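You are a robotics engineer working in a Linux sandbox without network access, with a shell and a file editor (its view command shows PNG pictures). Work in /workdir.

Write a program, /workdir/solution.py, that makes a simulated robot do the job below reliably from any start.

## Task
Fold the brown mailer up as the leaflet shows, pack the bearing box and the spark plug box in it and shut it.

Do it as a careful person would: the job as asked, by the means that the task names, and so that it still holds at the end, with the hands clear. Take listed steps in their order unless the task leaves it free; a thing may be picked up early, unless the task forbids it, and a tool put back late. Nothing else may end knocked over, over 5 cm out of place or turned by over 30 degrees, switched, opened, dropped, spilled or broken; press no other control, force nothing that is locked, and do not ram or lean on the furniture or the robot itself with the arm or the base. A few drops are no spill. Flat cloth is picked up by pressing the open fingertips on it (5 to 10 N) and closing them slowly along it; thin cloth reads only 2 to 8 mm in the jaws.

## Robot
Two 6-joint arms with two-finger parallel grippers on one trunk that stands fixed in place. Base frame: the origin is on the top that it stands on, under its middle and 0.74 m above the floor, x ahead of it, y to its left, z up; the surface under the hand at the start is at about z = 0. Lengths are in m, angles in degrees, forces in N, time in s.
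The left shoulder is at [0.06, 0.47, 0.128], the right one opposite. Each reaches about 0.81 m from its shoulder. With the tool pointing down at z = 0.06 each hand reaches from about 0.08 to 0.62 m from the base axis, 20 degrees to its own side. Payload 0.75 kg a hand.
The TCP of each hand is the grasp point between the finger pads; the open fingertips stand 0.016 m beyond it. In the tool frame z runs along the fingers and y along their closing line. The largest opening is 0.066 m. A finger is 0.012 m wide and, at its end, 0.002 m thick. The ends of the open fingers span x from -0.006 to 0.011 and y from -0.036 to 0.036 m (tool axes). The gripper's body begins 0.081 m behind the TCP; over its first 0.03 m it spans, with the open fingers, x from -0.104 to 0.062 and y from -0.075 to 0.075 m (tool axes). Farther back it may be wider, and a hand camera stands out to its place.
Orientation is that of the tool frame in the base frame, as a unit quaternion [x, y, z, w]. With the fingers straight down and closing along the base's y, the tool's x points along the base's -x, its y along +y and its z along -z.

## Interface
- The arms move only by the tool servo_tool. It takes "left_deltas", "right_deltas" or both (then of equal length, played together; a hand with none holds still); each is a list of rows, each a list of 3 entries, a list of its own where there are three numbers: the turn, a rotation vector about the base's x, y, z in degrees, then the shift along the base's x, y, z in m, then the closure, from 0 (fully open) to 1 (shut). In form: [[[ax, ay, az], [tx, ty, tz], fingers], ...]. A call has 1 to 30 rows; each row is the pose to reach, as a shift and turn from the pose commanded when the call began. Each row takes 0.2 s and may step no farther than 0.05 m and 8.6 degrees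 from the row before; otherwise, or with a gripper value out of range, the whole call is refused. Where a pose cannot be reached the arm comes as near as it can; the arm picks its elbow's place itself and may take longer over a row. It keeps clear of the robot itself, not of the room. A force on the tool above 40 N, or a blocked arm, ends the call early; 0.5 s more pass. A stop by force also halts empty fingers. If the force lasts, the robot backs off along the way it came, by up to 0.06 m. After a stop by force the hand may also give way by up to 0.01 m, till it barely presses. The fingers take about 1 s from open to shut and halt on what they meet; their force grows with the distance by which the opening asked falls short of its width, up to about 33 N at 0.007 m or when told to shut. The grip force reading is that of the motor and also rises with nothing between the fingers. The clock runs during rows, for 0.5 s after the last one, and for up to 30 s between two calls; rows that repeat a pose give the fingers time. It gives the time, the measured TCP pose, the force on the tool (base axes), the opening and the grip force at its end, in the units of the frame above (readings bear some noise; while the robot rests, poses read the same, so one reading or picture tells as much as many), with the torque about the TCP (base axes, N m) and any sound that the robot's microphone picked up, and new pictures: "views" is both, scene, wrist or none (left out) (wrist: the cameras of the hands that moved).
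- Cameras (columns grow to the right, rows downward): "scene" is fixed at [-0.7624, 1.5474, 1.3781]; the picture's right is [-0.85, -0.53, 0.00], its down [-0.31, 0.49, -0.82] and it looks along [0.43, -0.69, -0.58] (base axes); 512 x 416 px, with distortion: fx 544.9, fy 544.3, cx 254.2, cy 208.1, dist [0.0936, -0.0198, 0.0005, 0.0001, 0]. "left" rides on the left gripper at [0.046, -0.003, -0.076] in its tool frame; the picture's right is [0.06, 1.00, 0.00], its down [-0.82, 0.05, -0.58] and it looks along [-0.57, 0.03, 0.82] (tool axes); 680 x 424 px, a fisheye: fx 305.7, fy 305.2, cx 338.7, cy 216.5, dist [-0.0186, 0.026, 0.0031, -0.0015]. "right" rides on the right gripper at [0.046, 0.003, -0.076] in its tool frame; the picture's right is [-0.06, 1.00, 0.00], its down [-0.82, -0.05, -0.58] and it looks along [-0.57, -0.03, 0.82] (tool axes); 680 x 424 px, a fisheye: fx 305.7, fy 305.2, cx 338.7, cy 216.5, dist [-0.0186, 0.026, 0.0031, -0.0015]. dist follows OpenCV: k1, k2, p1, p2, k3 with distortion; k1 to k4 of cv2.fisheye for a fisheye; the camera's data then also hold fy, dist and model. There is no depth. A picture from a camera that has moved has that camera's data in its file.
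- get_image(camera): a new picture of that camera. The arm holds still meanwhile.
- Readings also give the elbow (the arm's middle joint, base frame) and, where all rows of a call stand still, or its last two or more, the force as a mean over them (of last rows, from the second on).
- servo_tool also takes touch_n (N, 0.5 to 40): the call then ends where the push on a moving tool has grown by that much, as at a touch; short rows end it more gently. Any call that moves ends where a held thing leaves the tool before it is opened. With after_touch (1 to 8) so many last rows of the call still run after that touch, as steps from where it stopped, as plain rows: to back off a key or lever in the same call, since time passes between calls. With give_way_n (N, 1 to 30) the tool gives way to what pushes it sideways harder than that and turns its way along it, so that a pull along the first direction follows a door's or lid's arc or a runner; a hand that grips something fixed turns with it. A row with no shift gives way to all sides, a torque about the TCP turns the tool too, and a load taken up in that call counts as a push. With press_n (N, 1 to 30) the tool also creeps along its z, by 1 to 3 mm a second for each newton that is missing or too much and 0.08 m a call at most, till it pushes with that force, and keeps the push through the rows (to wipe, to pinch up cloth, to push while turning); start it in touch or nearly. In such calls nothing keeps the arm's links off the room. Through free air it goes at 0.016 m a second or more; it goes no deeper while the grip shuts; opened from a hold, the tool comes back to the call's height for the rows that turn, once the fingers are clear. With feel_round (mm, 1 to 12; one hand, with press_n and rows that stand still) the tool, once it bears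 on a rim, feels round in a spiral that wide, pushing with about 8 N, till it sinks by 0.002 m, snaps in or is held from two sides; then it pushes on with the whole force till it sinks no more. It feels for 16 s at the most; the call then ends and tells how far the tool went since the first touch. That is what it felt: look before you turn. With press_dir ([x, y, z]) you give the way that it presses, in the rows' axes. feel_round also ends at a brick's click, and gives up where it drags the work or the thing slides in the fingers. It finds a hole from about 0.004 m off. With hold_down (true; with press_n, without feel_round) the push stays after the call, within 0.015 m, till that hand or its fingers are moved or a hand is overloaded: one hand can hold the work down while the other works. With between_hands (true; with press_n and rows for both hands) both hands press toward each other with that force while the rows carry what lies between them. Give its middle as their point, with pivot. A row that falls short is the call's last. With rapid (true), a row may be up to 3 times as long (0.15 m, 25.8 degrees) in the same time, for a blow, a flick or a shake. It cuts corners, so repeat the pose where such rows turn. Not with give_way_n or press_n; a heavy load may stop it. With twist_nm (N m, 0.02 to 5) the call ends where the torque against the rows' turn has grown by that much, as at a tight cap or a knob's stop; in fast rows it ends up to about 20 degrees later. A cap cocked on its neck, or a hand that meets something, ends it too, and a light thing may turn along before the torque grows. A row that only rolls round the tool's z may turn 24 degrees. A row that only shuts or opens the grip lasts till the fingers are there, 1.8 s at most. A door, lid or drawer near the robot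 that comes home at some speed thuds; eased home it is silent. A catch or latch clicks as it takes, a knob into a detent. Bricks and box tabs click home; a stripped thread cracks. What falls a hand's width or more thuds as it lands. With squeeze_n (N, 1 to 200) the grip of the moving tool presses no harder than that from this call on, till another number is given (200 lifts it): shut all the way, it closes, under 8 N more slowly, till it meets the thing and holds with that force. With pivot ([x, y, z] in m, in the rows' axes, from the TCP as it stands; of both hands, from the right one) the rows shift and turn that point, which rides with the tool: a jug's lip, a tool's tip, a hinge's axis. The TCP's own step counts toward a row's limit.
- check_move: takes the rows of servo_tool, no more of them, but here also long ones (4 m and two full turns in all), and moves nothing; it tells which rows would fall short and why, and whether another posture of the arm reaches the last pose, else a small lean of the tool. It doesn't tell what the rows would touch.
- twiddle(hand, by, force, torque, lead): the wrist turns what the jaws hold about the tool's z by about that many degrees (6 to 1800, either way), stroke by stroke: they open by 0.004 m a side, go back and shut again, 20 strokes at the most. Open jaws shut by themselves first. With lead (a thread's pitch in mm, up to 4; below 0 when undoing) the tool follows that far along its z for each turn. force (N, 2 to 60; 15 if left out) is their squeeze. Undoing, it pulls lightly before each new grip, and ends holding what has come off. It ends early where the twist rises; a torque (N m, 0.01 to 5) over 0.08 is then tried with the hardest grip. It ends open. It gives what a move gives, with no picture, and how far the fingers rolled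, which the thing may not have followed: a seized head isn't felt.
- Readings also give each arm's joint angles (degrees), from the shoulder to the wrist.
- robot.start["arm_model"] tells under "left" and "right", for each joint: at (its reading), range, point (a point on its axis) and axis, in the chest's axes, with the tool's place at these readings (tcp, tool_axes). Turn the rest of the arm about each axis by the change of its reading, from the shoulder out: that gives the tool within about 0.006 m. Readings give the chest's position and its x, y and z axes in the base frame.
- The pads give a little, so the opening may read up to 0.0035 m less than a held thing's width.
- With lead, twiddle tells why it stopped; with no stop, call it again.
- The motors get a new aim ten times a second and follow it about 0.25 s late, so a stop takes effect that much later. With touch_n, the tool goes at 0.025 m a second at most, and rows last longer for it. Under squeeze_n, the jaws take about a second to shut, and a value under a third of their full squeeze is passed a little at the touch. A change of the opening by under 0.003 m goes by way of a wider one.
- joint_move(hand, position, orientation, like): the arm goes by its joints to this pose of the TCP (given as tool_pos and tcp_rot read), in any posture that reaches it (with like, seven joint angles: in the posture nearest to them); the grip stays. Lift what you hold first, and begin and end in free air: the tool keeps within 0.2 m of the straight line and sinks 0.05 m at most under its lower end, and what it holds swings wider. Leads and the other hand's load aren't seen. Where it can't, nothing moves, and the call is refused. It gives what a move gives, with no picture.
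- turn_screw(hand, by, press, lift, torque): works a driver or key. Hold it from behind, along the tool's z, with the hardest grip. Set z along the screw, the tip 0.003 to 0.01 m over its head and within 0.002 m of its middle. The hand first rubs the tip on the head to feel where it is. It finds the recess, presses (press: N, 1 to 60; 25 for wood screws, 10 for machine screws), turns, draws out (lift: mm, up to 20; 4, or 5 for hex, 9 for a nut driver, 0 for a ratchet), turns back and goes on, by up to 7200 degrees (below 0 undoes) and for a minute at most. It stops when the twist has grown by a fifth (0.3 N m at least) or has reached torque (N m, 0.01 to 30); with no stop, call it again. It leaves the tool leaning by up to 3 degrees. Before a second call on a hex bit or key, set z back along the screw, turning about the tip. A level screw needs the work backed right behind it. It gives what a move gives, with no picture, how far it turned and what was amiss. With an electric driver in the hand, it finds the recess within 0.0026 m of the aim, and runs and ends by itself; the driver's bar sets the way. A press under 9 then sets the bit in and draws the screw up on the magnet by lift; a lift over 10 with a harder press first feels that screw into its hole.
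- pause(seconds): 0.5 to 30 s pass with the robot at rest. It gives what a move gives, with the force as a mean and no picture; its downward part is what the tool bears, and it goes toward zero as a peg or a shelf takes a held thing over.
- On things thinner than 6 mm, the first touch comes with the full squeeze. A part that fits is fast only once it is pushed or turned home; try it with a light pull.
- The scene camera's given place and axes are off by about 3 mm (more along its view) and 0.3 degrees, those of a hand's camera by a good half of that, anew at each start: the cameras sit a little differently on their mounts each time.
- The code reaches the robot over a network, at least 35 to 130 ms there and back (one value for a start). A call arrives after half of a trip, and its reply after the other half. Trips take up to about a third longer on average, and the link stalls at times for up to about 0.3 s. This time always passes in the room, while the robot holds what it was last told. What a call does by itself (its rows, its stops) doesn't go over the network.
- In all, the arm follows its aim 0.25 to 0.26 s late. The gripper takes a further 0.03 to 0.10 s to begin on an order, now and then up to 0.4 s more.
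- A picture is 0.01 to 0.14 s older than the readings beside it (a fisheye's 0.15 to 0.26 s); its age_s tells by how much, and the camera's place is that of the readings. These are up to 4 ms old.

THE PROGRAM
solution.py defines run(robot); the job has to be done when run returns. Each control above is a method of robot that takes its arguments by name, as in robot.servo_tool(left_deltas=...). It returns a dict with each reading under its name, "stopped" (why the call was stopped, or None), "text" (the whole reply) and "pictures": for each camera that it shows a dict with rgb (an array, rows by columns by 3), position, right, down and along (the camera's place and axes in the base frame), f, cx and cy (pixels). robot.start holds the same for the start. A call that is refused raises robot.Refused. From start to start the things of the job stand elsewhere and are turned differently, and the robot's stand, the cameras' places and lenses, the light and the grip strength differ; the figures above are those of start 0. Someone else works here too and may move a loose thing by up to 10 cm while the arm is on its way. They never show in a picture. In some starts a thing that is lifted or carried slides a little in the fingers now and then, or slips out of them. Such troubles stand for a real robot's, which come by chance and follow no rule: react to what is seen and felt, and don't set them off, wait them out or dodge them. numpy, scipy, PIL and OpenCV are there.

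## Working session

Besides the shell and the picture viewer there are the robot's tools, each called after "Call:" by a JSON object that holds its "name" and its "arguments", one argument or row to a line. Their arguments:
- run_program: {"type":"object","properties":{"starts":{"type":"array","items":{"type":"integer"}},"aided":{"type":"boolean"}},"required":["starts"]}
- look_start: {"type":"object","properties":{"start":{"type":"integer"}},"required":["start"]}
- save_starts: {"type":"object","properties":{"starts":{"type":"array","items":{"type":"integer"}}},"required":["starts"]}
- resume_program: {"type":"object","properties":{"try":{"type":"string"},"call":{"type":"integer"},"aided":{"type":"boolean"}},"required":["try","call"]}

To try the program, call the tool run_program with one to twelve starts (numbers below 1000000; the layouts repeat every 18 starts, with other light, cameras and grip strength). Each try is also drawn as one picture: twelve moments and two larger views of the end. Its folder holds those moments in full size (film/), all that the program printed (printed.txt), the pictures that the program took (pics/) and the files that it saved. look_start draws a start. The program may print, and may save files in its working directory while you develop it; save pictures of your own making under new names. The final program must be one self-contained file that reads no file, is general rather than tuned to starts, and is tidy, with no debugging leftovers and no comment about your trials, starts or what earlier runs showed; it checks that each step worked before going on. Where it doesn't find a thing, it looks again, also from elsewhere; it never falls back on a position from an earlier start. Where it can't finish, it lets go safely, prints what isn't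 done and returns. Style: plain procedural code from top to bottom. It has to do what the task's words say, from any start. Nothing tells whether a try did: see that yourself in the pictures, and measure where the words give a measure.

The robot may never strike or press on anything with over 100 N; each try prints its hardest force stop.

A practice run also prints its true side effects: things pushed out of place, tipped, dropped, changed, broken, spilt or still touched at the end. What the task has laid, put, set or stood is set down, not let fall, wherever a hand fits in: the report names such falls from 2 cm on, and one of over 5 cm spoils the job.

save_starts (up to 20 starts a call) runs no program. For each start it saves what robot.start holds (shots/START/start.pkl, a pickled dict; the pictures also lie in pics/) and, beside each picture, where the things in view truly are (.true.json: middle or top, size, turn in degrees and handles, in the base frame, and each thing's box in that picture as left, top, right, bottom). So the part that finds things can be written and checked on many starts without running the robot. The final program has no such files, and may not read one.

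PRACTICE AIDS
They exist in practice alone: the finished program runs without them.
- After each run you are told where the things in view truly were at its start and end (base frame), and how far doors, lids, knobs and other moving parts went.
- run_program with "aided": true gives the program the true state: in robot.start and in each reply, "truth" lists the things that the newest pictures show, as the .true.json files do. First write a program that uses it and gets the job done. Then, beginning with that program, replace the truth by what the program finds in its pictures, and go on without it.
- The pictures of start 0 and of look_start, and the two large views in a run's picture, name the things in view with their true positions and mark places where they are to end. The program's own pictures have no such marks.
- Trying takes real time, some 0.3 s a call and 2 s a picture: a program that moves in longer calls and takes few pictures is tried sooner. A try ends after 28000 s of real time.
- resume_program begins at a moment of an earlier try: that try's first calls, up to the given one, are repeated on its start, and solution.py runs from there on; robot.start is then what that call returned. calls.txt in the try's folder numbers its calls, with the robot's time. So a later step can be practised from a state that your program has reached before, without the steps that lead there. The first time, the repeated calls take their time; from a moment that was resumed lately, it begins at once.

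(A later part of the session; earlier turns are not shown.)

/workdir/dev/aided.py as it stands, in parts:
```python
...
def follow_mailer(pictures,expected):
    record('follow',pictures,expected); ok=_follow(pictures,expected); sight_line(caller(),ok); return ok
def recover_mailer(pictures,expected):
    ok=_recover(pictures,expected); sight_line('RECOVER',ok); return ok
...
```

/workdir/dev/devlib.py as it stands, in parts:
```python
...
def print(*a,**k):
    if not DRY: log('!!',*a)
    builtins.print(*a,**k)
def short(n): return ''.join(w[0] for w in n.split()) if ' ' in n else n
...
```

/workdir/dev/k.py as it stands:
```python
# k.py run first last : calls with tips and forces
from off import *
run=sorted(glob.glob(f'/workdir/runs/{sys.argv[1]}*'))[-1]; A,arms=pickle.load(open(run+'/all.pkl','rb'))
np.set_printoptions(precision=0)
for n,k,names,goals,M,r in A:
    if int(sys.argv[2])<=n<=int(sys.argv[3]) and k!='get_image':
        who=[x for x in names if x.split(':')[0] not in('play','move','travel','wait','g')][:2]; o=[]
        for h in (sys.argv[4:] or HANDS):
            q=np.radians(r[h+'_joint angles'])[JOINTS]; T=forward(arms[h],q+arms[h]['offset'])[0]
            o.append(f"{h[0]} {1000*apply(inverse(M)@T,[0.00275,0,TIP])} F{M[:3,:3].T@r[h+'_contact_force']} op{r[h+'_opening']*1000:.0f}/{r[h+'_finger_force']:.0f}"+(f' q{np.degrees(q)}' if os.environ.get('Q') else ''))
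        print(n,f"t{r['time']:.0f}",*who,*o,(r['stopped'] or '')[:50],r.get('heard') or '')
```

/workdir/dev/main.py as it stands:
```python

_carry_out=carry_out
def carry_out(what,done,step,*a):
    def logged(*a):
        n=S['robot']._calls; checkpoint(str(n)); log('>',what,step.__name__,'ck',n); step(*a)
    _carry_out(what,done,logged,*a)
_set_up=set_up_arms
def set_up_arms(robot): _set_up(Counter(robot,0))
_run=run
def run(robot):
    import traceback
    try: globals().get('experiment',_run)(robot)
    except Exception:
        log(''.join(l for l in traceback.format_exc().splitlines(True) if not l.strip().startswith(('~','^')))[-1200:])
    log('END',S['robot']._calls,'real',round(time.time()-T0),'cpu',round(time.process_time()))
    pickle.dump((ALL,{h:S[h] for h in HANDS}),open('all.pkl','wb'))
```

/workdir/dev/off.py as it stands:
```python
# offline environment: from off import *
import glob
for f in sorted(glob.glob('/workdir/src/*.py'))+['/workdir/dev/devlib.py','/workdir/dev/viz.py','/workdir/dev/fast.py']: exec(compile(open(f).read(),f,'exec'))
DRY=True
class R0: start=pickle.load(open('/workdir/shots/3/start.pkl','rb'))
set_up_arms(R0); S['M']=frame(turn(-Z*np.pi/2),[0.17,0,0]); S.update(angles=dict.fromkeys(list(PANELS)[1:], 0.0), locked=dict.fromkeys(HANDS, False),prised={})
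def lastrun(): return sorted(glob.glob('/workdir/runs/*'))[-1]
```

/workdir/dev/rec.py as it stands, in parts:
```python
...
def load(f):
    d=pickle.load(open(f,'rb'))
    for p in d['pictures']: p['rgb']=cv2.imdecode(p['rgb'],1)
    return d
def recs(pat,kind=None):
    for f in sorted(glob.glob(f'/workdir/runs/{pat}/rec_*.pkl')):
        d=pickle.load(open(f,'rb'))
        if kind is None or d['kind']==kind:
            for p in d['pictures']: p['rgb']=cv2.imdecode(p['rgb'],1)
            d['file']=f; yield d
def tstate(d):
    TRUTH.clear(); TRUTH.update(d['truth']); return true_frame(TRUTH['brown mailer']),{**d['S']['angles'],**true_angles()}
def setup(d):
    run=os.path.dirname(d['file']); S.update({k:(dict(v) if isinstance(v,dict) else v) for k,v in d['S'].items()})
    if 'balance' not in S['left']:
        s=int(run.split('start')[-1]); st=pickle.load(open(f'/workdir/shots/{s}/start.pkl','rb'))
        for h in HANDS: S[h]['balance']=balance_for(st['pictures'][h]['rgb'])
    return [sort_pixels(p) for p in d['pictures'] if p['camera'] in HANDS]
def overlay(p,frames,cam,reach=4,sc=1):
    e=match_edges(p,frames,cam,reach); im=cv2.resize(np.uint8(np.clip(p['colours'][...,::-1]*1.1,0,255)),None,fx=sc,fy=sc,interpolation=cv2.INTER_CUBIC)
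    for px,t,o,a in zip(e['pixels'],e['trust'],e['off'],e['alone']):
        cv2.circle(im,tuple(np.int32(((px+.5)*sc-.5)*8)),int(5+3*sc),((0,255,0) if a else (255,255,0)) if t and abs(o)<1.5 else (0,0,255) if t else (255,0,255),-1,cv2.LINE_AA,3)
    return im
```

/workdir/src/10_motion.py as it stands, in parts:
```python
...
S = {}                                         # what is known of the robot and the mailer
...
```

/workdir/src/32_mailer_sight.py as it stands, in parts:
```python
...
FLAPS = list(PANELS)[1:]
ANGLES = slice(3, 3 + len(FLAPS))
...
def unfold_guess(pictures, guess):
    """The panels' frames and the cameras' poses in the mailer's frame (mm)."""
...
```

```bash
cd /workdir; cat runs/070*/log.txt | grep -e lean | sort -k3,3n -k10,10 -k7,7n | cut -c1-190; grep -h -v lean runs/070*/log.txt | cut -c1-150 | grep -v -e experiment -e File | tail -12
```

```text
l lean 4 pitch 0 push 9 down 3 fast [e0.3 t224,2.4 F10,2] [e3.4 t217,14.9 F-1,1] [e3.4 t217,14.9 F-1,0]
l lean 4 pitch 7 push 9 down 3 fast [e0.3 t224,1.4 F5,3] [e10.6 t223,11.7 F7,-2] [e10.9 t223,11.8 F7,-3]
r lean 4 pitch 0 push 9 down 1 fast [e0.2 t224,1.0 F12,0] [e11.1 t223,11.9 F5,-0] [e11.2 t223,12.0 F6,-1]
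l lean 4 pitch 7 push 16 down 1 fast [e0.2 t222,1.4 F13,-3] [e11.1 t221,12.0 F12,-1] [e11.3 t221,12.4 F11,-0]
l lean 4 pitch 7 push 16 down 1 fast [e0.3 t221,2.0 F7,3] [e9.4 t220,11.0 F9,-5] [e9.6 t220,11.4 F5,-2]
r lean 4 pitch 0 push 16 down 1 fast [e0.7 t221,1.4 F17,-1] [e8.2 t221,9.7 F14,-5] [e8.3 t220,10.1 F13,-4]
r lean 4 pitch 0 push 16 down 1 fast [e1.0 t223,2.0 F18,1] [e8.8 t222,10.2 F11,-2] [e9.1 t222,10.6 F9,-1]
r lean 4 pitch 0 push 16 down 3 fast [e0.7 t222,1.4 F18,4] [e8.6 t222,10.4 F17,-4] [e9.0 t221,10.8 F16,-4]
l lean 4 pitch 7 push 9 down 1 slow [e-0.0 t221,2.0 F2,2] [e9.4 t220,11.4 F0,0] [e9.2 t221,11.2 F-1,-2]
l lean 4 pitch 7 push 9 down 3 slow [e0.1 t224,1.6 F6,5] [e9.4 t223,10.8 F3,-0] [e9.4 t222,11.0 F4,-1]
l lean 4 pitch 0 push 16 down 3 slow [e1.0 t222,2.8 F16,4] [e1.7 t208,16.7 F-5,1] [e1.7 t208,16.4 F-3,0]
r lean 4 pitch 0 push 16 down 1 slow [e0.9 t224,1.4 F19,-0] [e9.2 t223,10.4 F15,-3] [e9.3 t223,10.8 F13,-1]
r lean 4 pitch 0 push 16 down 3 slow [e0.7 t225,1.1 F18,5] [e9.2 t223,10.6 F12,2] [e9.0 t223,10.9 F15,1]
r lean 4 pitch 7 push 16 down 1 slow [e1.0 t223,1.7 F21,4] [e9.3 t222,9.9 F13,-2] [e9.4 t222,10.2 F8,-0]
l lean 4 pitch 0 push 9 down 1 steps [e-0.0 t223,1.8 F6,-2] [e1.5 t223,3.2 F5,-1] [e3.3 t222,5.1 F6,-3] [e3.4 t216,10.6 F-4,-1] [e3.4 t215,14.8 F-4,-1]
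r lean 4 pitch 7 push 9 down 1 steps [e0.7 t225,2.0 F12,0] [e1.3 t225,2.8 F2,-3] [e3.3 t224,4.6 F5,-2] [e6.9 t224,8.2 F4,-2] [e11.3 t223,12.6 F8,2]
l lean 4 pitch 0 push 16 down 1 steps [e0.2 t223,1.3 F14,2] [e1.7 t223,2.9 F11,0] [e3.4 t223,4.9 F12,-0] [e5.3 t223,7.5 F13,-6] [e10.2 t222,12.5 F8,1]
r lean 4 pitch 7 push 16 down 3 steps [e1.0 t218,3.7 F16,5] [e1.8 t217,4.3 F12,-2] [e3.7 t217,6.4 F9,-0] [e6.9 t217,9.5 F16,-6] [e1.7 t205,19.7 F-9,-0]
r lean 15 pitch 0 push 9 down 3 fast [e-0.0 t214,6.0 F-4,5] [e-0.0 t213,16.7 F-8,-1] [e-0.0 t213,16.7 F-7,-1]
r lean 15 pitch 0 push 9 down 3 fast [e0.3 t223,1.7 F5,2] [e10.6 t222,12.7 F1,1] [e10.6 t222,12.7 F2,0]
r lean 15 pitch 0 push 9 down 3 fast [e0.4 t224,1.6 F4,4] [e1.6 t218,13.4 F-0,-5] [e1.6 t217,14.0 F-3,-4]
r lean 15 pitch 7 push 9 down 3 fast [e0.2 t223,2.2 F9,1] [e3.9 t214,16.4 F-5,-1] [e3.9 t214,16.4 F-5,-2]
l lean 15 pitch 0 push 16 down 1 fast [e0.4 t221,2.6 F8,3] [e11.0 t219,13.7 F3,-2] [e11.1 t219,14.0 F4,-1]
l lean 15 pitch 0 push 16 down 3 fast [e0.5 t224,2.0 F14,0] [e2.3 t213,15.6 F-0,-2] [e2.3 t212,15.8 F-1,-1]
r lean 15 pitch 0 push 16 down 1 fast [e2.7 t219,3.4 F12,-1] [e12.9 t217,13.6 F9,-3] [e13.1 t217,13.7 F12,-1]
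r lean 15 pitch 7 push 16 down 3 fast [e0.5 t222,2.4 F20,0] [e11.2 t221,13.3 F10,-2] [e11.3 t221,13.6 F11,-2]
l lean 15 pitch 7 push 16 down 3 slow [e0.4 t223,1.5 F16,1] [e9.7 t222,10.3 F12,-2] [e9.9 t222,10.9 F12,-2]
r lean 15 pitch 7 push 16 down 3 slow [e0.2 t223,2.2 F18,3] [e9.3 t222,11.4 F9,-1] [e9.5 t222,11.2 F10,-0]
l lean 15 pitch 7 push 9 down 3 steps [e-0.0 t223,2.0 F4,4] [e1.0 t223,3.1 F4,0] [e4.3 t223,6.8 F2,-1] [e3.7 t217,11.0 F-1,-0] [e3.7 t216,14.7 F-2,-0]
r lean 15 pitch 0 push 9 down 1 steps [e0.2 t224,1.3 F8,-3] [e1.1 t224,2.5 F5,1] [e2.6 t224,4.0 F6,-5] [e2.9 t215,14.1 F-2,-2] [e2.9 t213,17.9 F-4,-1]
l lean 15 pitch 7 push 16 down 1 steps [e0.9 t223,1.7 F12,1] [e1.8 t224,2.8 F9,-0] [e3.2 t224,4.1 F14,-2] [e6.2 t223,6.9 F10,-1] [e10.9 t222,11.5 F11,-3]
l lean 15 pitch 7 push 16 down 1 steps [e0.9 t223,3.4 F14,2] [e1.9 t222,4.7 F11,-1] [e2.7 t222,5.6 F7,-4] [e2.3 t215,12.1 F-1,-0] [e2.3 t213,16.0 F-4,-3]
r lean 15 pitch 0 push 16 down 1 steps [e-0.0 t208,8.9 F-2,-2] [e-0.0 t207,11.9 F-5,-4] [e-0.0 t206,14.7 F-2,-3] [e-0.0 t207,17.0 F-3,-3] [e-0.0 t208,20.2 F-3,-3]
l lean 28 pitch 7 push 9 down 1 fast [e-0.0 t220,4.7 F0,4] [e-0.0 t220,14.0 F-2,-3] [e-0.0 t220,14.1 F-1,-2]
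l lean 28 pitch 7 push 9 down 1 fast [e0.2 t225,2.0 F7,-2] [e4.3 t218,15.1 F-5,-3] [e4.3 t218,15.2 F-4,-2]
r lean 28 pitch 0 push 9 down 1 fast [e0.1 t223,2.4 F14,5] [e9.5 t222,11.9 F10,-2] [e9.6 t222,12.0 F10,-2]
r lean 28 pitch 0 push 9 down 1 fast [e0.2 t222,1.5 F2,-3] [e3.8 t215,19.7 F-3,-2] [e3.8 t215,19.6 F-5,-1]
l lean 28 pitch 0 push 16 down 1 fast [e0.3 t223,2.2 F10,3] [e0.7 t216,15.0 F-0,-2] [e0.7 t216,15.2 F0,-2]
l lean 28 pitch 7 push 16 down 3 fast FAILED stopped in row 9 (left hand): 
l lean 28 pitch 7 push 16 down 3 fast [e0.3 t224,2.3 F12,7] [e2.7 t215,14.9 F-1,-3] [e2.7 t215,15.1 F-1,-2]
r lean 28 pitch 0 push 16 down 3 fast [e-0.0 t209,10.1 F-1,0] [e-0.0 t208,22.7 F-3,-1] [e-0.0 t208,22.7 F2,-2]
r lean 28 pitch 7 push 16 down 3 fast [e-0.0 t213,9.7 F-1,2] [e-0.0 t212,20.2 F-6,-0] [e-0.0 t213,19.1 F1,-4]
l lean 28 pitch 7 push 9 down 3 slow [e-0.0 t223,1.6 F7,2] [e0.3 t219,14.6 F0,-3] [e0.3 t219,14.7 F0,-2]
l lean 28 pitch 7 push 9 down 3 slow [e0.0 t224,0.6 F1,2] [e3.6 t219,14.7 F-4,-2] [e3.6 t219,14.6 F-4,-1]
r lean 28 pitch 0 push 9 down 1 slow [e-0.0 t217,6.1 F-1,1] [e-0.0 t217,16.4 F-1,-5] [e-0.0 t217,16.4 F-2,-4]
r lean 28 pitch 0 push 9 down 1 steps [e0.1 t224,1.9 F7,1] [e0.8 t224,2.6 F5,-2] [e2.8 t223,4.3 F8,4] [e4.5 t223,6.6 F6,-4] [e10.4 t222,12.6 F7,-6]
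r lean 28 pitch 0 push 9 down 1 steps [e0.2 t225,0.8 F9,-2] [e2.2 t225,2.8 F1,-9] [e4.5 t224,5.9 F9,-6] [e7.4 t224,9.8 F2,-3] [e11.0 t223,13.2 F4,-4]
r lean 28 pitch 7 push 9 down 1 steps [e-0.0 t216,7.0 F2,0] [e-0.0 t216,9.4 F1,-2] [e-0.0 t213,12.4 F1,1] [e-0.0 t216,13.6 F-4,-5] [e-0.0 t213,19.8 F-1,1]
r lean 28 pitch 7 push 9 down 1 steps [e0.0 t218,5.4 F1,0] [e0.0 t218,6.7 F-2,-1] [e0.0 t217,9.9 F-4,-5] [e0.0 t217,13.1 F-6,-4] [e0.0 t218,16.2 F1,-3]
l lean 28 pitch 0 push 16 down 1 steps [e0.5 t225,1.2 F10,-0] [e1.8 t225,2.9 F9,-1] [e4.1 t224,5.3 F12,-2] [e7.5 t224,8.5 F9,0] [e1.1 t218,15.2 F0,-2]
l lean 28 pitch 7 push 16 down 3 steps [e-0.0 t216,5.9 F2,2] [e-0.0 t215,7.2 F-2,-1] [e-0.0 t215,9.3 F-1,-4] [e-0.0 t215,12.6 F-1,-0] [e-0.0 t214,15.4 F-2,0]
l lean 40 pitch 0 push 9 down 3 fast [e-0.0 t224,1.5 F3,1] [e2.7 t219,16.8 F-2,-2] [e2.7 t220,17.1 F-2,-2]
l lean 40 pitch 7 push 9 down 3 fast FAILED stopped in row 7 (left hand): 
l lean 40 pitch 7 push 9 down 3 fast [e-0.0 t223,1.9 F5,6] [e0.4 t219,13.9 F0,-3] [e0.4 t219,13.5 F0,-3]
r lean 40 pitch 0 push 9 down 3 fast [e-0.0 t218,6.3 F-1,2] [e-0.0 t217,16.2 F-3,-5] [e-0.0 t218,15.9 F-3,-4]
r lean 40 pitch 0 push 9 down 3 fast [e0.0 t224,1.1 F9,2] [e11.3 t222,12.6 F3,-3] [e11.4 t223,12.5 F3,-3]
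l lean 40 pitch 0 push 16 down 1 fast [e0.3 t223,1.0 F13,0] [e11.1 t222,11.9 F9,-2] [e11.2 t222,12.0 F9,-2]
r lean 40 pitch 0 push 16 down 3 fast FAILED stopped in row 6 (right hand):
l lean 40 pitch 0 push 9 down 1 slow [e0.2 t224,0.4 F7,-3] [e11.5 t223,13.2 F2,-3] [e11.7 t222,13.3 F3,-3]
r lean 40 pitch 0 push 9 down 1 slow FAILED stopped in row 5 (right hand):
l lean 40 pitch 0 push 16 down 3 slow FAILED stopped in row 7 (left hand): 
l lean 40 pitch 7 push 16 down 1 slow [e0.2 t223,1.5 F12,0] [e9.8 t222,11.5 F12,-3] [e10.2 t222,12.0 F10,-2]
l lean 40 pitch 7 push 16 down 3 slow FAILED stopped in row 8 (left hand): 
r lean 40 pitch 7 push 16 down 3 slow FAILED stopped in row 8 (right hand):
l lean 40 pitch 7 push 9 down 1 steps [e-0.0 t224,1.1 F7,2] [e1.0 t224,2.3 F6,-3] [e1.4 t220,6.8 F1,-4] [e1.1 t220,10.5 F2,-2] [e1.1 t220,13.4 F1,-2]
r lean 40 pitch 7 push 16 down 1 steps [e0.8 t223,2.3 F16,1] [e2.5 t222,3.6 F14,1] [e5.2 t222,6.7 F8,-4] [e8.4 t222,9.8 F18,-1] [e12.7 t221,14.0 F13,-4]
    41  stopped in row 8 (left hand): the force on the tool passed its limit at 40 N (the readings are from after the 
    72  stopped in row 9 (left hand): the force on the tool passed its limit at 40 N (the readings are from after the 
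    78  stopped in row 7 (left hand): the force on the tool passed its limit at 45 N (the readings are from after the 
    116  stopped in row 7 (left hand): the force on the tool passed its limit at 44 N (the readings are from after the 
    227  stopped in row 8 (right hand): the force on the tool passed its limit at 40 N (the readings are from after the
END 271 real 419 cpu 6
    222  stopped in row 6 (right hand): the force on the tool passed its limit at 40 N (the readings are from after the
    260  stopped in row 5 (right hand): the force on the tool passed its limit at 40 N (the readings are from after the
END 308 real 463 cpu 6
END 312 real 472 cpu 6
```

```bash
cd /workdir/dev; export OMP_NUM_THREADS=1; Q=1 python3 k.py 068_start2 116 118 left;  Q=1 python3 k.py 068_start2 136 141; python3 k.py 068_start8 100 102; python3 k.py 068_start0 88 92; python3 - <<'E'
import pickle
A,arms=pickle.load(open('/workdir/runs/068_start2/all.pkl','rb'))
for n,k,names,goals,M,r in A:
    if n in(117,118,65): print(n,{a:b for a,b in r.items() if 'chest' not in a})
A,arms=pickle.load(open('/workdir/runs/068_start7/all.pkl','rb'))
print([(n,r['heard']) for n,k,names,goals,M,r in A if r.get('heard')])
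E
```

```text
116 t276 settle:295 prise_up:1110 l [ 8. 12.  5.] F[ 1. -1. 17.] op0/16 q[ 94.  17. 117. -45.  38. 128.]  
117 t280 prise_up:1111 lift_edge:1123 l [ 8. 11.  4.] F[ 0. -1. 19.] op0/16 q[ 94.  17. 117. -45.  38. 128.]  
118 t281 prise_up:1112 lift_edge:1123 l [ 8. 10.  6.] F[-2. -1.  0.] op0/0 q[ 94.  17. 117. -44.  38. 128.] stopped in row 6 (left hand): the force on the too 
136 t328 prise_up:1108 lift_edge:1123 l [ 7. 12.  4.] F[ 3.  2. 14.] op0/16 q[ 95.  16. 118. -46.  37. 129.] r [ 94. 208.  75.] F[-5.  3.  3.] op30/0 q[ 53.  33.  68.  15.  83. -18.]  
137 t330 prise_up:1109 lift_edge:1123 l [ 8. 13.  5.] F[ 3.  2. 14.] op0/17 q[ 95.  16. 118. -46.  37. 129.] r [ 95. 207.  11.] F[-2.  1.  2.] op30/0 q[ 53.  37.  74.  15.  73. -21.]  
138 t333 prise_up:1111 lift_edge:1123 l [ 6. 11.  4.] F[ 2. -2. 18.] op0/16 q[ 95.  16. 118. -45.  37. 129.] r [ 95. 198.   3.] F[ 2. 14.  3.] op32/5 q[ 54.  37.  75.  15.  73. -20.]  
139 t338 prise_up:1112 lift_edge:1123 l [6. 9. 4.] F[-0. -4. 19.] op0/16 q[ 95.  16. 118. -45.  37. 129.] r [ 97. 190.  35.] F[-10.  20.   0.] op32/6 q[ 60.  29.  83.   3.  66. -10.]  
140 t342 prise_up:1112 lift_edge:1123 l [6. 8. 4.] F[-1. -5. 19.] op0/16 q[ 95.  16. 118. -45.  37. 129.] r [ 98. 183.  50.] F[ 1. 14.  1.] op32/6 q[63. 25. 86. -4. 64. -4.]  
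141 t345 lift_edge:1124 start_back_wall:1146 l [6. 8. 4.] F[ 1. -2. 19.] op0/17 q[ 95.  16. 118. -45.  37. 129.] r [ 97. 210.  39.] F[-6.  4.  4.] op30/0 q[ 56.  31.  78.   7.  69. -16.]  
100 t236 prise_up:1109 lift_edge:1123 l [10. 11.  8.] F[ 1. -2. 26.] op0/22 r [ 95. 206.  11.] F[ 5. -4. -0.] op30/0  
101 t239 prise_up:1111 lift_edge:1123 l [ 9. 11.  7.] F[ 1. -2. 24.] op0/22 r [ 96. 202.   6.] F[-1. 17. 10.] op32/5  
102 t241 prise_up:1112 lift_edge:1123 l [11. 10.  9.] F[ 2. -1.  1.] op0/0 r [ 96. 199.   7.] F[ 12. -10.  -1.] op30/0 stopped in row 6 (left hand): the force on the too 
88 t201 prise_up:1108 lift_edge:1123 l [ 8. 13.  4.] F[-0.  1. 17.] op0/26 r [ 95. 205.  76.] F[10. -8. -2.] op30/0  
89 t203 prise_up:1109 lift_edge:1123 l [ 8. 12.  4.] F[ 2. -0. 18.] op0/26 r [ 95. 206.  11.] F[ 6. -6.  1.] op30/0  
90 t206 prise_up:1111 lift_edge:1123 l [ 8. 12.  4.] F[ 1. -0. 20.] op0/25 r [ 95. 201.   4.] F[12.  7.  1.] op32/6  
91 t210 prise_up:1112 lift_edge:1123 l [7. 9. 4.] F[-1. -4. 21.] op0/26 r [ 98. 191.  34.] F[-12.  25.   1.] op32/7  
92 t214 prise_up:1112 lift_edge:1123 l [7. 9. 4.] F[-0. -3. 20.] op0/26 r [ 99. 182.  49.] F[ 2. 16.  2.] op32/7  
65 {'stopped': 'stopped in row 18 (right hand): the force on the tool passed its limit at 40 N (the readings are from after the stop); the commanded pose is now the measured one', 'time': 145.6, 'left_tool_pos': [0.1393, 0.1401, 0.02], 'left_tcp_rot': [0.989, -0.093, 0.012, 0.113], 'left_contact_force': [-1.9, -1.4, 2.2], 'left_wrist_torque': [0.08, 0.07, 0.06], 'left_opening': 0.0, 'left_finger_force': 18.5, 'left_joint angles': [74.6, 3.9, 0.0, 130.1, 5.9, 33.5, -120.8], 'left_elbow': [0.0811, 0.393, 0.4229], 'right_tool_pos': [0.3096, -0.1734, 0.0169], 'right_tcp_rot': [0.992, 0.084, -0.004, -0.097], 'right_contact_force':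 [6.4, 4.8, 2.9], 'right_wrist_torque': [0.05, -0.04, -0.08], 'right_opening': 0.0003, 'right_finger_force': 0.5, 'right_joint angles': [45.5, 14.2, 0.0, 115.4, 12.5, 44.1, -152.7], 'right_elbow': [0.152, -0.376, 0.4038], "left joints allow a turn about the tool's z of": [50.0, -290.0], "right joints allow a turn about the tool's z of": [320.0, -20.0], 'stops so far': '1, the hardest at 40 N', 'stopped in row 18 (right hand)': 'the force on the tool passed its limit at 40 N (the readings are from after the stop); the commanded pose is now the measured one'}
117 {'stopped': None, 'time': 279.5, 'left_tool_pos': [0.1151, 0.0489, 0.0187], 'left_tcp_rot': [-0.001, 0.965, -0.158, 0.211], 'left_contact_force': [-1.5, 0.0, 19.3], 'left_wrist_torque': [-0.25, 0.1, -0.21], 'left_opening': 0.0, 'left_finger_force': 15.7, 'left_joint angles': [94.2, 16.9, 0.0, 116.7, -44.6, 37.6, 128.3], 'left_elbow': [0.0501, 0.3261, 0.3979], 'right_tool_pos': [0.3148, -0.0464, 0.0217], 'right_tcp_rot': [-0.563, 0.816, 0.105, -0.08], 'right_contact_force': [9.3, -9.1, 3.8], 'right_wrist_torque': [0.0, -0.14, -0.09], 'right_opening': 0.0319, 'right_finger_force': 5.3, 'right_joint angles': [53.2, 37.9, 0.0, 74.4, 15.0, 73.3, -21.2], 'right_elbow': [0.1989, -0.285, 0.328], "right joints allow a turn about the tool's z of": [190.0, -150.0], 'stops so far': '1, the hardest at 40 N'}
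118 {'stopped': 'stopped in row 6 (left hand): the force on the tool passed its limit at 40 N (the readings are from after the stop); the commanded pose is now the measured one', 'time': 281.2, 'left_tool_pos': [0.1141, 0.0485, 0.0198], 'left_tcp_rot': [-0.002, 0.965, -0.159, 0.21], 'left_contact_force': [-0.7, 1.7, 0.0], 'left_wrist_torque': [0.04, -0.17, 0.07], 'left_opening': 0.0, 'left_finger_force': 0.1, 'left_joint angles': [94.3, 16.7, 0.0, 116.7, -44.4, 37.6, 128.2], 'left_elbow': [0.049, 0.3271, 0.3981], 'right_tool_pos': [0.3127, -0.0465, 0.0223], 'right_tcp_rot': [-0.566, 0.816, 0.091, -0.07], 'right_contact_force': [-7.9, -10.2, -0.4], 'right_wrist_torque': [0.14, -0.28, -0.04], 'right_opening': 0.0296, 'right_finger_force': 0.6, 'right_joint angles': [54.2, 37.0, 0.0, 75.6, 13.1, 72.1, -20.0], 'right_elbow': [0.1931, -0.285, 0.3321], "right joints allow a turn about the tool's z of": [190.0, -150.0], 'stops so far': '2, the hardest at 40 N', 'stopped in row 6 (left hand)': 'the force on the tool passed its limit at 40 N (the readings are from after the stop); the commanded pose is now the measured one'}
[(428, 'click, click')]
```

```bash
cd /workdir/dev; cat > t34.py <<'E'
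# t34.py pattern first last [save]: tracker vs truth on recs, chained if CHAIN
from rec import *
os.makedirs('/tmp/ov',exist_ok=True)
lo,hi=int(sys.argv[2]),int(sys.argv[3])
for d in recs(sys.argv[1],'follow'):
    if not lo<=d['call']<=hi: continue
    pics=setup(d); Mt,At=tstate(d); t=time.time(); exp=d['args'][0]
    if os.environ.get('TRUE'): S['angles'].update({k:v for k,v in At.items() if k not in exp or len(exp)>8}); exp={k:(S['angles'][k] if len(exp)>8 else v) for k,v in exp.items()}
    ok=follow_mailer(pics,exp); how='f'
    if not ok: ok=recover_mailer(pics,exp); how='R' if ok else 'X'
    g=S['fit'][0]; A=dict(zip(FLAPS,g[ANGLES]))
    print(d['file'].split('/')[-2][4:],d['call'],d['tag'],how,f"{S['fit'][1]*100:.0f}% {S['fit'][2]}/{S['fit'][3]} {time.time()-t:.1f}s",*[f"{short(n)}={A[n]:.0f}/{At[n]:.0f}{'?'*(d['call']-TRUTH.get(n,{'call':0})['call']>2)}" for n in FLAPS if abs(A[n]-At[n])>6])
    if len(sys.argv)>4:
        fr,cams=unfold_guess(pics,g); ims=[overlay(p,fr,c) for p,c in zip(pics,cams)]
        if sys.argv[4]=='v': ims=[np.vstack([i,cv2.cvtColor(np.uint8(p['votes']*100+120),cv2.COLOR_GRAY2BGR)]) for i,p in zip(ims,pics)]
        cv2.imwrite(f"/tmp/ov/{d['call']}.png",np.hstack(ims))
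E
export OMP_NUM_THREADS=1; python3 t34.py 068_start4 55 70 v; python3 t34.py 068_start5 385 400 o; ls /tmp/ov -t | head -3
```

```text
start4 63 follow_mailer f 2% 230/256 1.8s rfe=96/0
start5 400 follow_mailer f 1% 365/375 0.8s
400.png
63.png
066_start9_0487.png
```

View /tmp/ov/63.png

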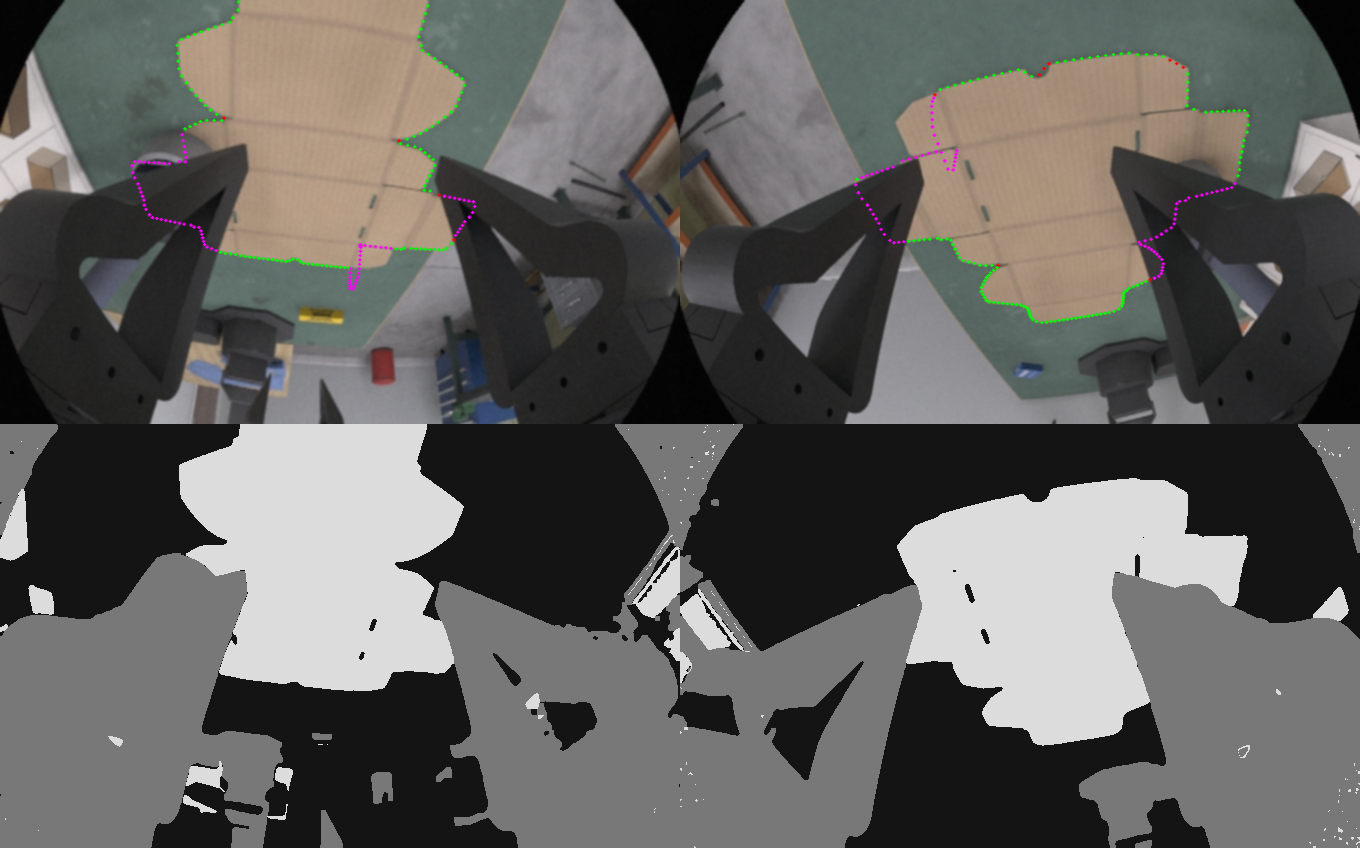

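View /tmp/ov/400.png

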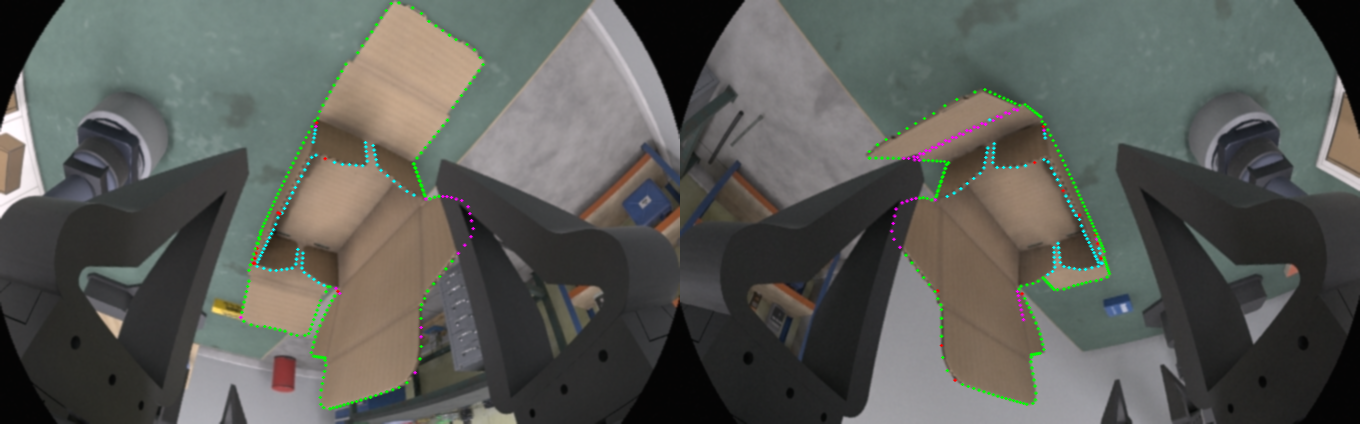

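```bash
cd /workdir/dev; export OMP_NUM_THREADS=1; Q=1 python3 k.py 068_start9 294 303 | cut -c1-200; ls ../runs/068_start9/pics | tail -130 | head -12; ls ../runs/068_start9/film; grep -n "def grip_parts" -A22 viz.py; cat mont.py
```

```text
294 t954 take_pictures:809 look:822 l [-171.  -72.  187.] F[-0.  0. -2.] op66/0 q[ 69. -15. 112.  -1.  74.   5.] r [176. -80. 189.] F[-0. -1. -1.] op65/0 q[ 69. -16. 112.   0.  73.  -1.]  
297 t962 hold_down:959 hold_base:966 l [-57. -27.  99.] F[ 1. -0.  2.] op0/21 q[ 74.   5. 111. -17.  44. -98.] r [176. -80. 189.] F[-1.  1. -1.] op65/0 q[ 69. -16. 112.   0.  73.  -1.]  
298 t964 hold_down:960 hold_base:966 l [-30.  -2.  16.] F[ 1. -0.  2.] op0/22 q[ 71.  18. 109. -21.  32. -95.] r [176. -80. 189.] F[-2.  0. -1.] op65/0 q[ 69. -16. 112.   0.  73.  -1.]  
299 t967 hold_down:962 hold_base:966 l [-29.   2.   4.] F[ 3.  1. 20.] op0/21 q[ 71.  20. 109. -22.  31. -94.] r [176. -80. 189.] F[-1. -0. -1.] op65/0 q[ 69. -16. 112.   0.  73.  -1.]  
300 t971 roll_side:1301 lock_side:1344 l [-29.   2.   4.] F[ 4.  2. 22.] op0/21 q[ 71.  20. 109. -22.  31. -94.] r [198. -44. 149.] F[-1.  0.  6.] op40/0 q[ 61. -11. 114.   1.  73. -71.]  
301 t975 roll_side:1301 lock_side:1344 l [-29.   2.   4.] F[ 4.  1. 21.] op0/22 q[ 71.  20. 109. -22.  31. -94.] r [221. -16. 118.] F[-3.  2.  0.] op40/0 q[  54.   -6.  115.    1.   73. -130.]  
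302 t980 roll_side:1302 lock_side:1344 l [-29.   2.   4.] F[ 3.  1. 21.] op0/21 q[ 71.  20. 109. -22.  31. -94.] r [123. -15.  82.] F[-0.  1. -0.] op40/0 q[  64.    1.  116.   -4.   49. -115.]  
204_left.json
204_left.png
205_right.json
205_right.png
224_left.json
224_left.png
225_right.json
225_right.png
244_left.json
244_left.png
245_right.json
245_right.png
00_0s.png
01_40s.png
02_98s.png
03_148s.png
04_214s.png
05_310s.png
06_490s.png
07_680s.png
08_851s.png
09_1001s.png
10_1241s.png
11_1376s.png
4:def grip_parts(o):
5-    P_={}
6-    for s in (1,-1):
7-        f=np.concatenate([_box(x,[s*(o/2+y[0]),s*(o/2+y[1])],[z]) for z,x,y in ((16,(-3,8.5),(0,2)),(-20,(-17,15),(3.5,19)),(-45,(-26,22),(6,25)))])
8-        P_['finger%+d'%s]=f; P_['root%+d'%s]=_box((-26,27),(s*(o/2+6),s*(o/2+25)),(-36,-81))
9-    P_.update(rail=_box((-28,25),(-75,75),(-102,-81)),motor=_box((-40,15),(-30,30),(-135,-95)),bracket=_box((-112,-40),(-22,22),(-135,-97)),cam=_box((25,62),(-13,13),(-93,-73)),wrist=_box((-38,38),(-38,38),(-225,-135)))
10-    return P_
11-def to_mm(T):
12-    T=inverse(S['M'])@T; T[:3,3]*=1000; return T
13-def _rod(a,b,r):
14-    z=unit(b-a); x=unit(np.cross(z,[0.3,0.2,1])); y=np.cross(z,x)
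15-    return np.array([p+r*(np.cos(t)*x+np.sin(t)*y) for p in (a,b) for t in np.arange(8)*np.pi/4])
16-def arm_solids(hand,pose=None,opening=None):
17-    arm=S[hand]; q=arm['q']+arm['offset']; bad=0
18-    if pose is not None: q,bad=solve_joints(arm,pose,q)
19-    T,pts,_=forward(arm,q); o=(arm['opening'] if opening is None else opening)*1000
20-    G={k:apply(to_mm(T),v) for k,v in grip_parts(o).items()}; pts=apply(inverse(S['M']),pts)*1000
21-    G['forearm']=_rod(pts[2],pts[4],28)
22-    return G,q,bad
23-def mailer_solids(ang):
24-    F=panel_frames(ang); return {n:apply(F[n],[(u,v,z) for z in (0,3) for u,v in PANELS[n][3]]) for n in PANELS}
25-def mast_solids():
26-    f=lambda p:apply(inverse(S['M']),p)*1000
import sys, cv2, numpy as np
def mont(files, out, cols=3, scale=1.0, labels=None):
    ims=[cv2.imread(f) if isinstance(f,str) else f for f in files]
    h=max(i.shape[0] for i in ims); w=max(i.shape[1] for i in ims)
    rows=(len(ims)+cols-1)//cols
    M=np.zeros((rows*h,cols*w,3),np.uint8)
    for k,i in enumerate(ims):
        i=i.copy()
        lab = labels[k] if labels else (files[k].split('/')[-1] if isinstance(files[k],str) else str(k))
        cv2.putText(i,lab,(4,14),cv2.FONT_HERSHEY_SIMPLEX,0.5,(0,255,255),1)
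        M[k//cols*h:k//cols*h+i.shape[0],k%cols*w:k%cols*w+i.shape[1]]=i
    if scale!=1: M=cv2.resize(M,None,fx=scale,fy=scale,interpolation=cv2.INTER_AREA if scale<1 else cv2.INTER_CUBIC)
    cv2.imwrite(out,M)
if __name__=='__main__':
    mont(sys.argv[4:],sys.argv[1],int(sys.argv[2]),float(sys.argv[3]))
```

```bash
cd /workdir/runs; ls 068_start9/pics | grep png | awk -F_ '$1>292 && $1<312' | tr '\n' ' '; python3 ../dev/mont.py /tmp/m.png 2 1 068_start9/pics/303_right.png 068_start9/film/09_1001s.png 068_start7/pics/384_right.png 068_start5/pics/407_right.png
```

```text
298_right.png 302_right.png 304_right.png 308_left.png 309_right.png [ WARN:0@0.006] global loadsave.cpp:275 findDecoder imread_('068_start9/pics/303_right.png'): can't open/read file: check file path/integrity
[ WARN:0@0.014] global loadsave.cpp:275 findDecoder imread_('068_start7/pics/384_right.png'): can't open/read file: check file path/integrity
[ WARN:0@0.014] global loadsave.cpp:275 findDecoder imread_('068_start5/pics/407_right.png'): can't open/read file: check file path/integrity
Traceback (most recent call last):
  File "/workdir/runs/../dev/mont.py", line 15, in <module>
    mont(sys.argv[4:],sys.argv[1],int(sys.argv[2]),float(sys.argv[3]))
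    ~~~~^^^^^^^^^^^^^^^^^^^^^^^^^^^^^^^^^^^^^^^^^^^^^^^^^^^^^^^^^^^^^^
  File "/workdir/runs/../dev/mont.py", line 4, in mont
    h=max(i.shape[0] for i in ims); w=max(i.shape[1] for i in ims)
  File "/workdir/runs/../dev/mont.py", line 4, in <genexpr>
    h=max(i.shape[0] for i in ims); w=max(i.shape[1] for i in ims)
          ^^^^^^^
AttributeError: 'NoneType' object has no attribute 'shape'
```

View /tmp/m.png

```text
The path /tmp/m.png does not exist. Please provide a valid path.
```

```bash
cd /workdir/runs; sed -n 295,304p 068_start9/calls.txt | cut -c1-120; ls 068_start9/pics | grep png | wc -l;  ls 068_start9/pics | grep png | tail -62 | tr '\n' ' '; grep -n "roll_" 068_start9/log.txt | head -2
```

```text
295 954.5 s get_image
296 954.6 s get_image
297 961.8 s servo_tool
298 964.0 s servo_tool
299 967.0 s servo_tool
300 971.3 s servo_tool
301 975.4 s servo_tool
302 980.0 s servo_tool
303 980.1 s get_image
304 982.7 s servo_tool
95
225_right.png 244_left.png 245_right.png 264_left.png 265_right.png 277_right.png 280_right.png 282_right.png 287_left.png 288_right.png 298_right.png 302_right.png 304_right.png 308_left.png 309_right.png 322_left.png 323_right.png 347_left.png 348_right.png 355_right.png 357_right.png 359_right.png 361_right.png 363_right.png 365_right.png 368_right.png 370_right.png 379_right.png 381_right.png 383_right.png 385_right.png 387_right.png 389_right.png 391_right.png 393_right.png 405_left.png 406_right.png 420_left.png 421_right.png 445_left.png 446_right.png 453_right.png 455_right.png 457_right.png 459_right.png 461_right.png 472_left.png 473_right.png 482_right.png 484_right.png 486_right.png 488_right.png 490_right.png 501_left.png 502_right.png 509_right.png 511_right.png 513_right.png 515_right.png 517_right.png 527_left.png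 528_right.png 39:      .roll_ 303 [78 11 22 88 84 88 65] tip 123 -15 83 F 0 1 0 op 40/0 M 0 -5 2 t0
40:      .roll_ 305 [90 17 27 90 91 88 65] tip 101 -15 79 F -1 2 1 op 40/0 M 0 -5 2 t0
```

```bash
cd /workdir; ls; wc -l src/*.py dev/*.py; cat dev/b.sh
```

```text
__pycache__
dev
old
pics
runs
shots
solution.py
src
start0
view
   303 src/10_motion.py
    50 src/20_mailer.py
   100 src/30_sight.py
   274 src/32_mailer_sight.py
    57 src/33_box_sight.py
    73 src/35_look.py
   156 src/40_hands.py
   577 src/50_job.py
    23 dev/aided.py
     8 dev/c.py
    19 dev/cal_exp.py
    44 dev/cam.py
    28 dev/close_exp.py
     8 dev/dd.py
    43 dev/devlib.py
    49 dev/dry.py
     5 dev/ed.py
    28 dev/exp.py
    54 dev/fast.py
    43 dev/flat.py
    11 dev/k.py
    16 dev/kin.py
    16 dev/main.py
    15 dev/mont.py
     7 dev/off.py
    28 dev/prise_exp.py
    24 dev/rec.py
    65 dev/shut_exp.py
    49 dev/side_exp.py
    11 dev/spy.py
    22 dev/t1.py
     8 dev/t10.py
    25 dev/t11.py
    19 dev/t12.py
    12 dev/t13.py
    19 dev/t14.py
    13 dev/t15.py
    11 dev/t16.py
    15 dev/t17.py
    13 dev/t18.py
     8 dev/t19.py
    29 dev/t2.py
    12 dev/t20.py
    23 dev/t21.py
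    19 dev/t22.py
    15 dev/t23.py
    10 dev/t24.py
    23 dev/t25.py
    15 dev/t26.py
    26 dev/t27.py
     8 dev/t28.py
    14 dev/t29.py
    16 dev/t3.py
    12 dev/t30.py
     5 dev/t31.py
    18 dev/t32.py
    24 dev/t33.py
    16 dev/t34.py
    14 dev/t35.py
     6 dev/t36.py
     8 dev/t37.py
    22 dev/t38.py
    18 dev/t39.py
    13 dev/t4.py
     8 dev/t40.py
    13 dev/t41.py
    15 dev/t5.py
     5 dev/t6.py
    16 dev/t7.py
    21 dev/t8.py
     8 dev/t9.py
    78 dev/viz.py
  2879 total
#!/bin/bash
# b.sh extra files...
cd /workdir; cat src/*.py dev/devlib.py "$@" dev/main.py > solution.py; python3 -m py_compile solution.py
```

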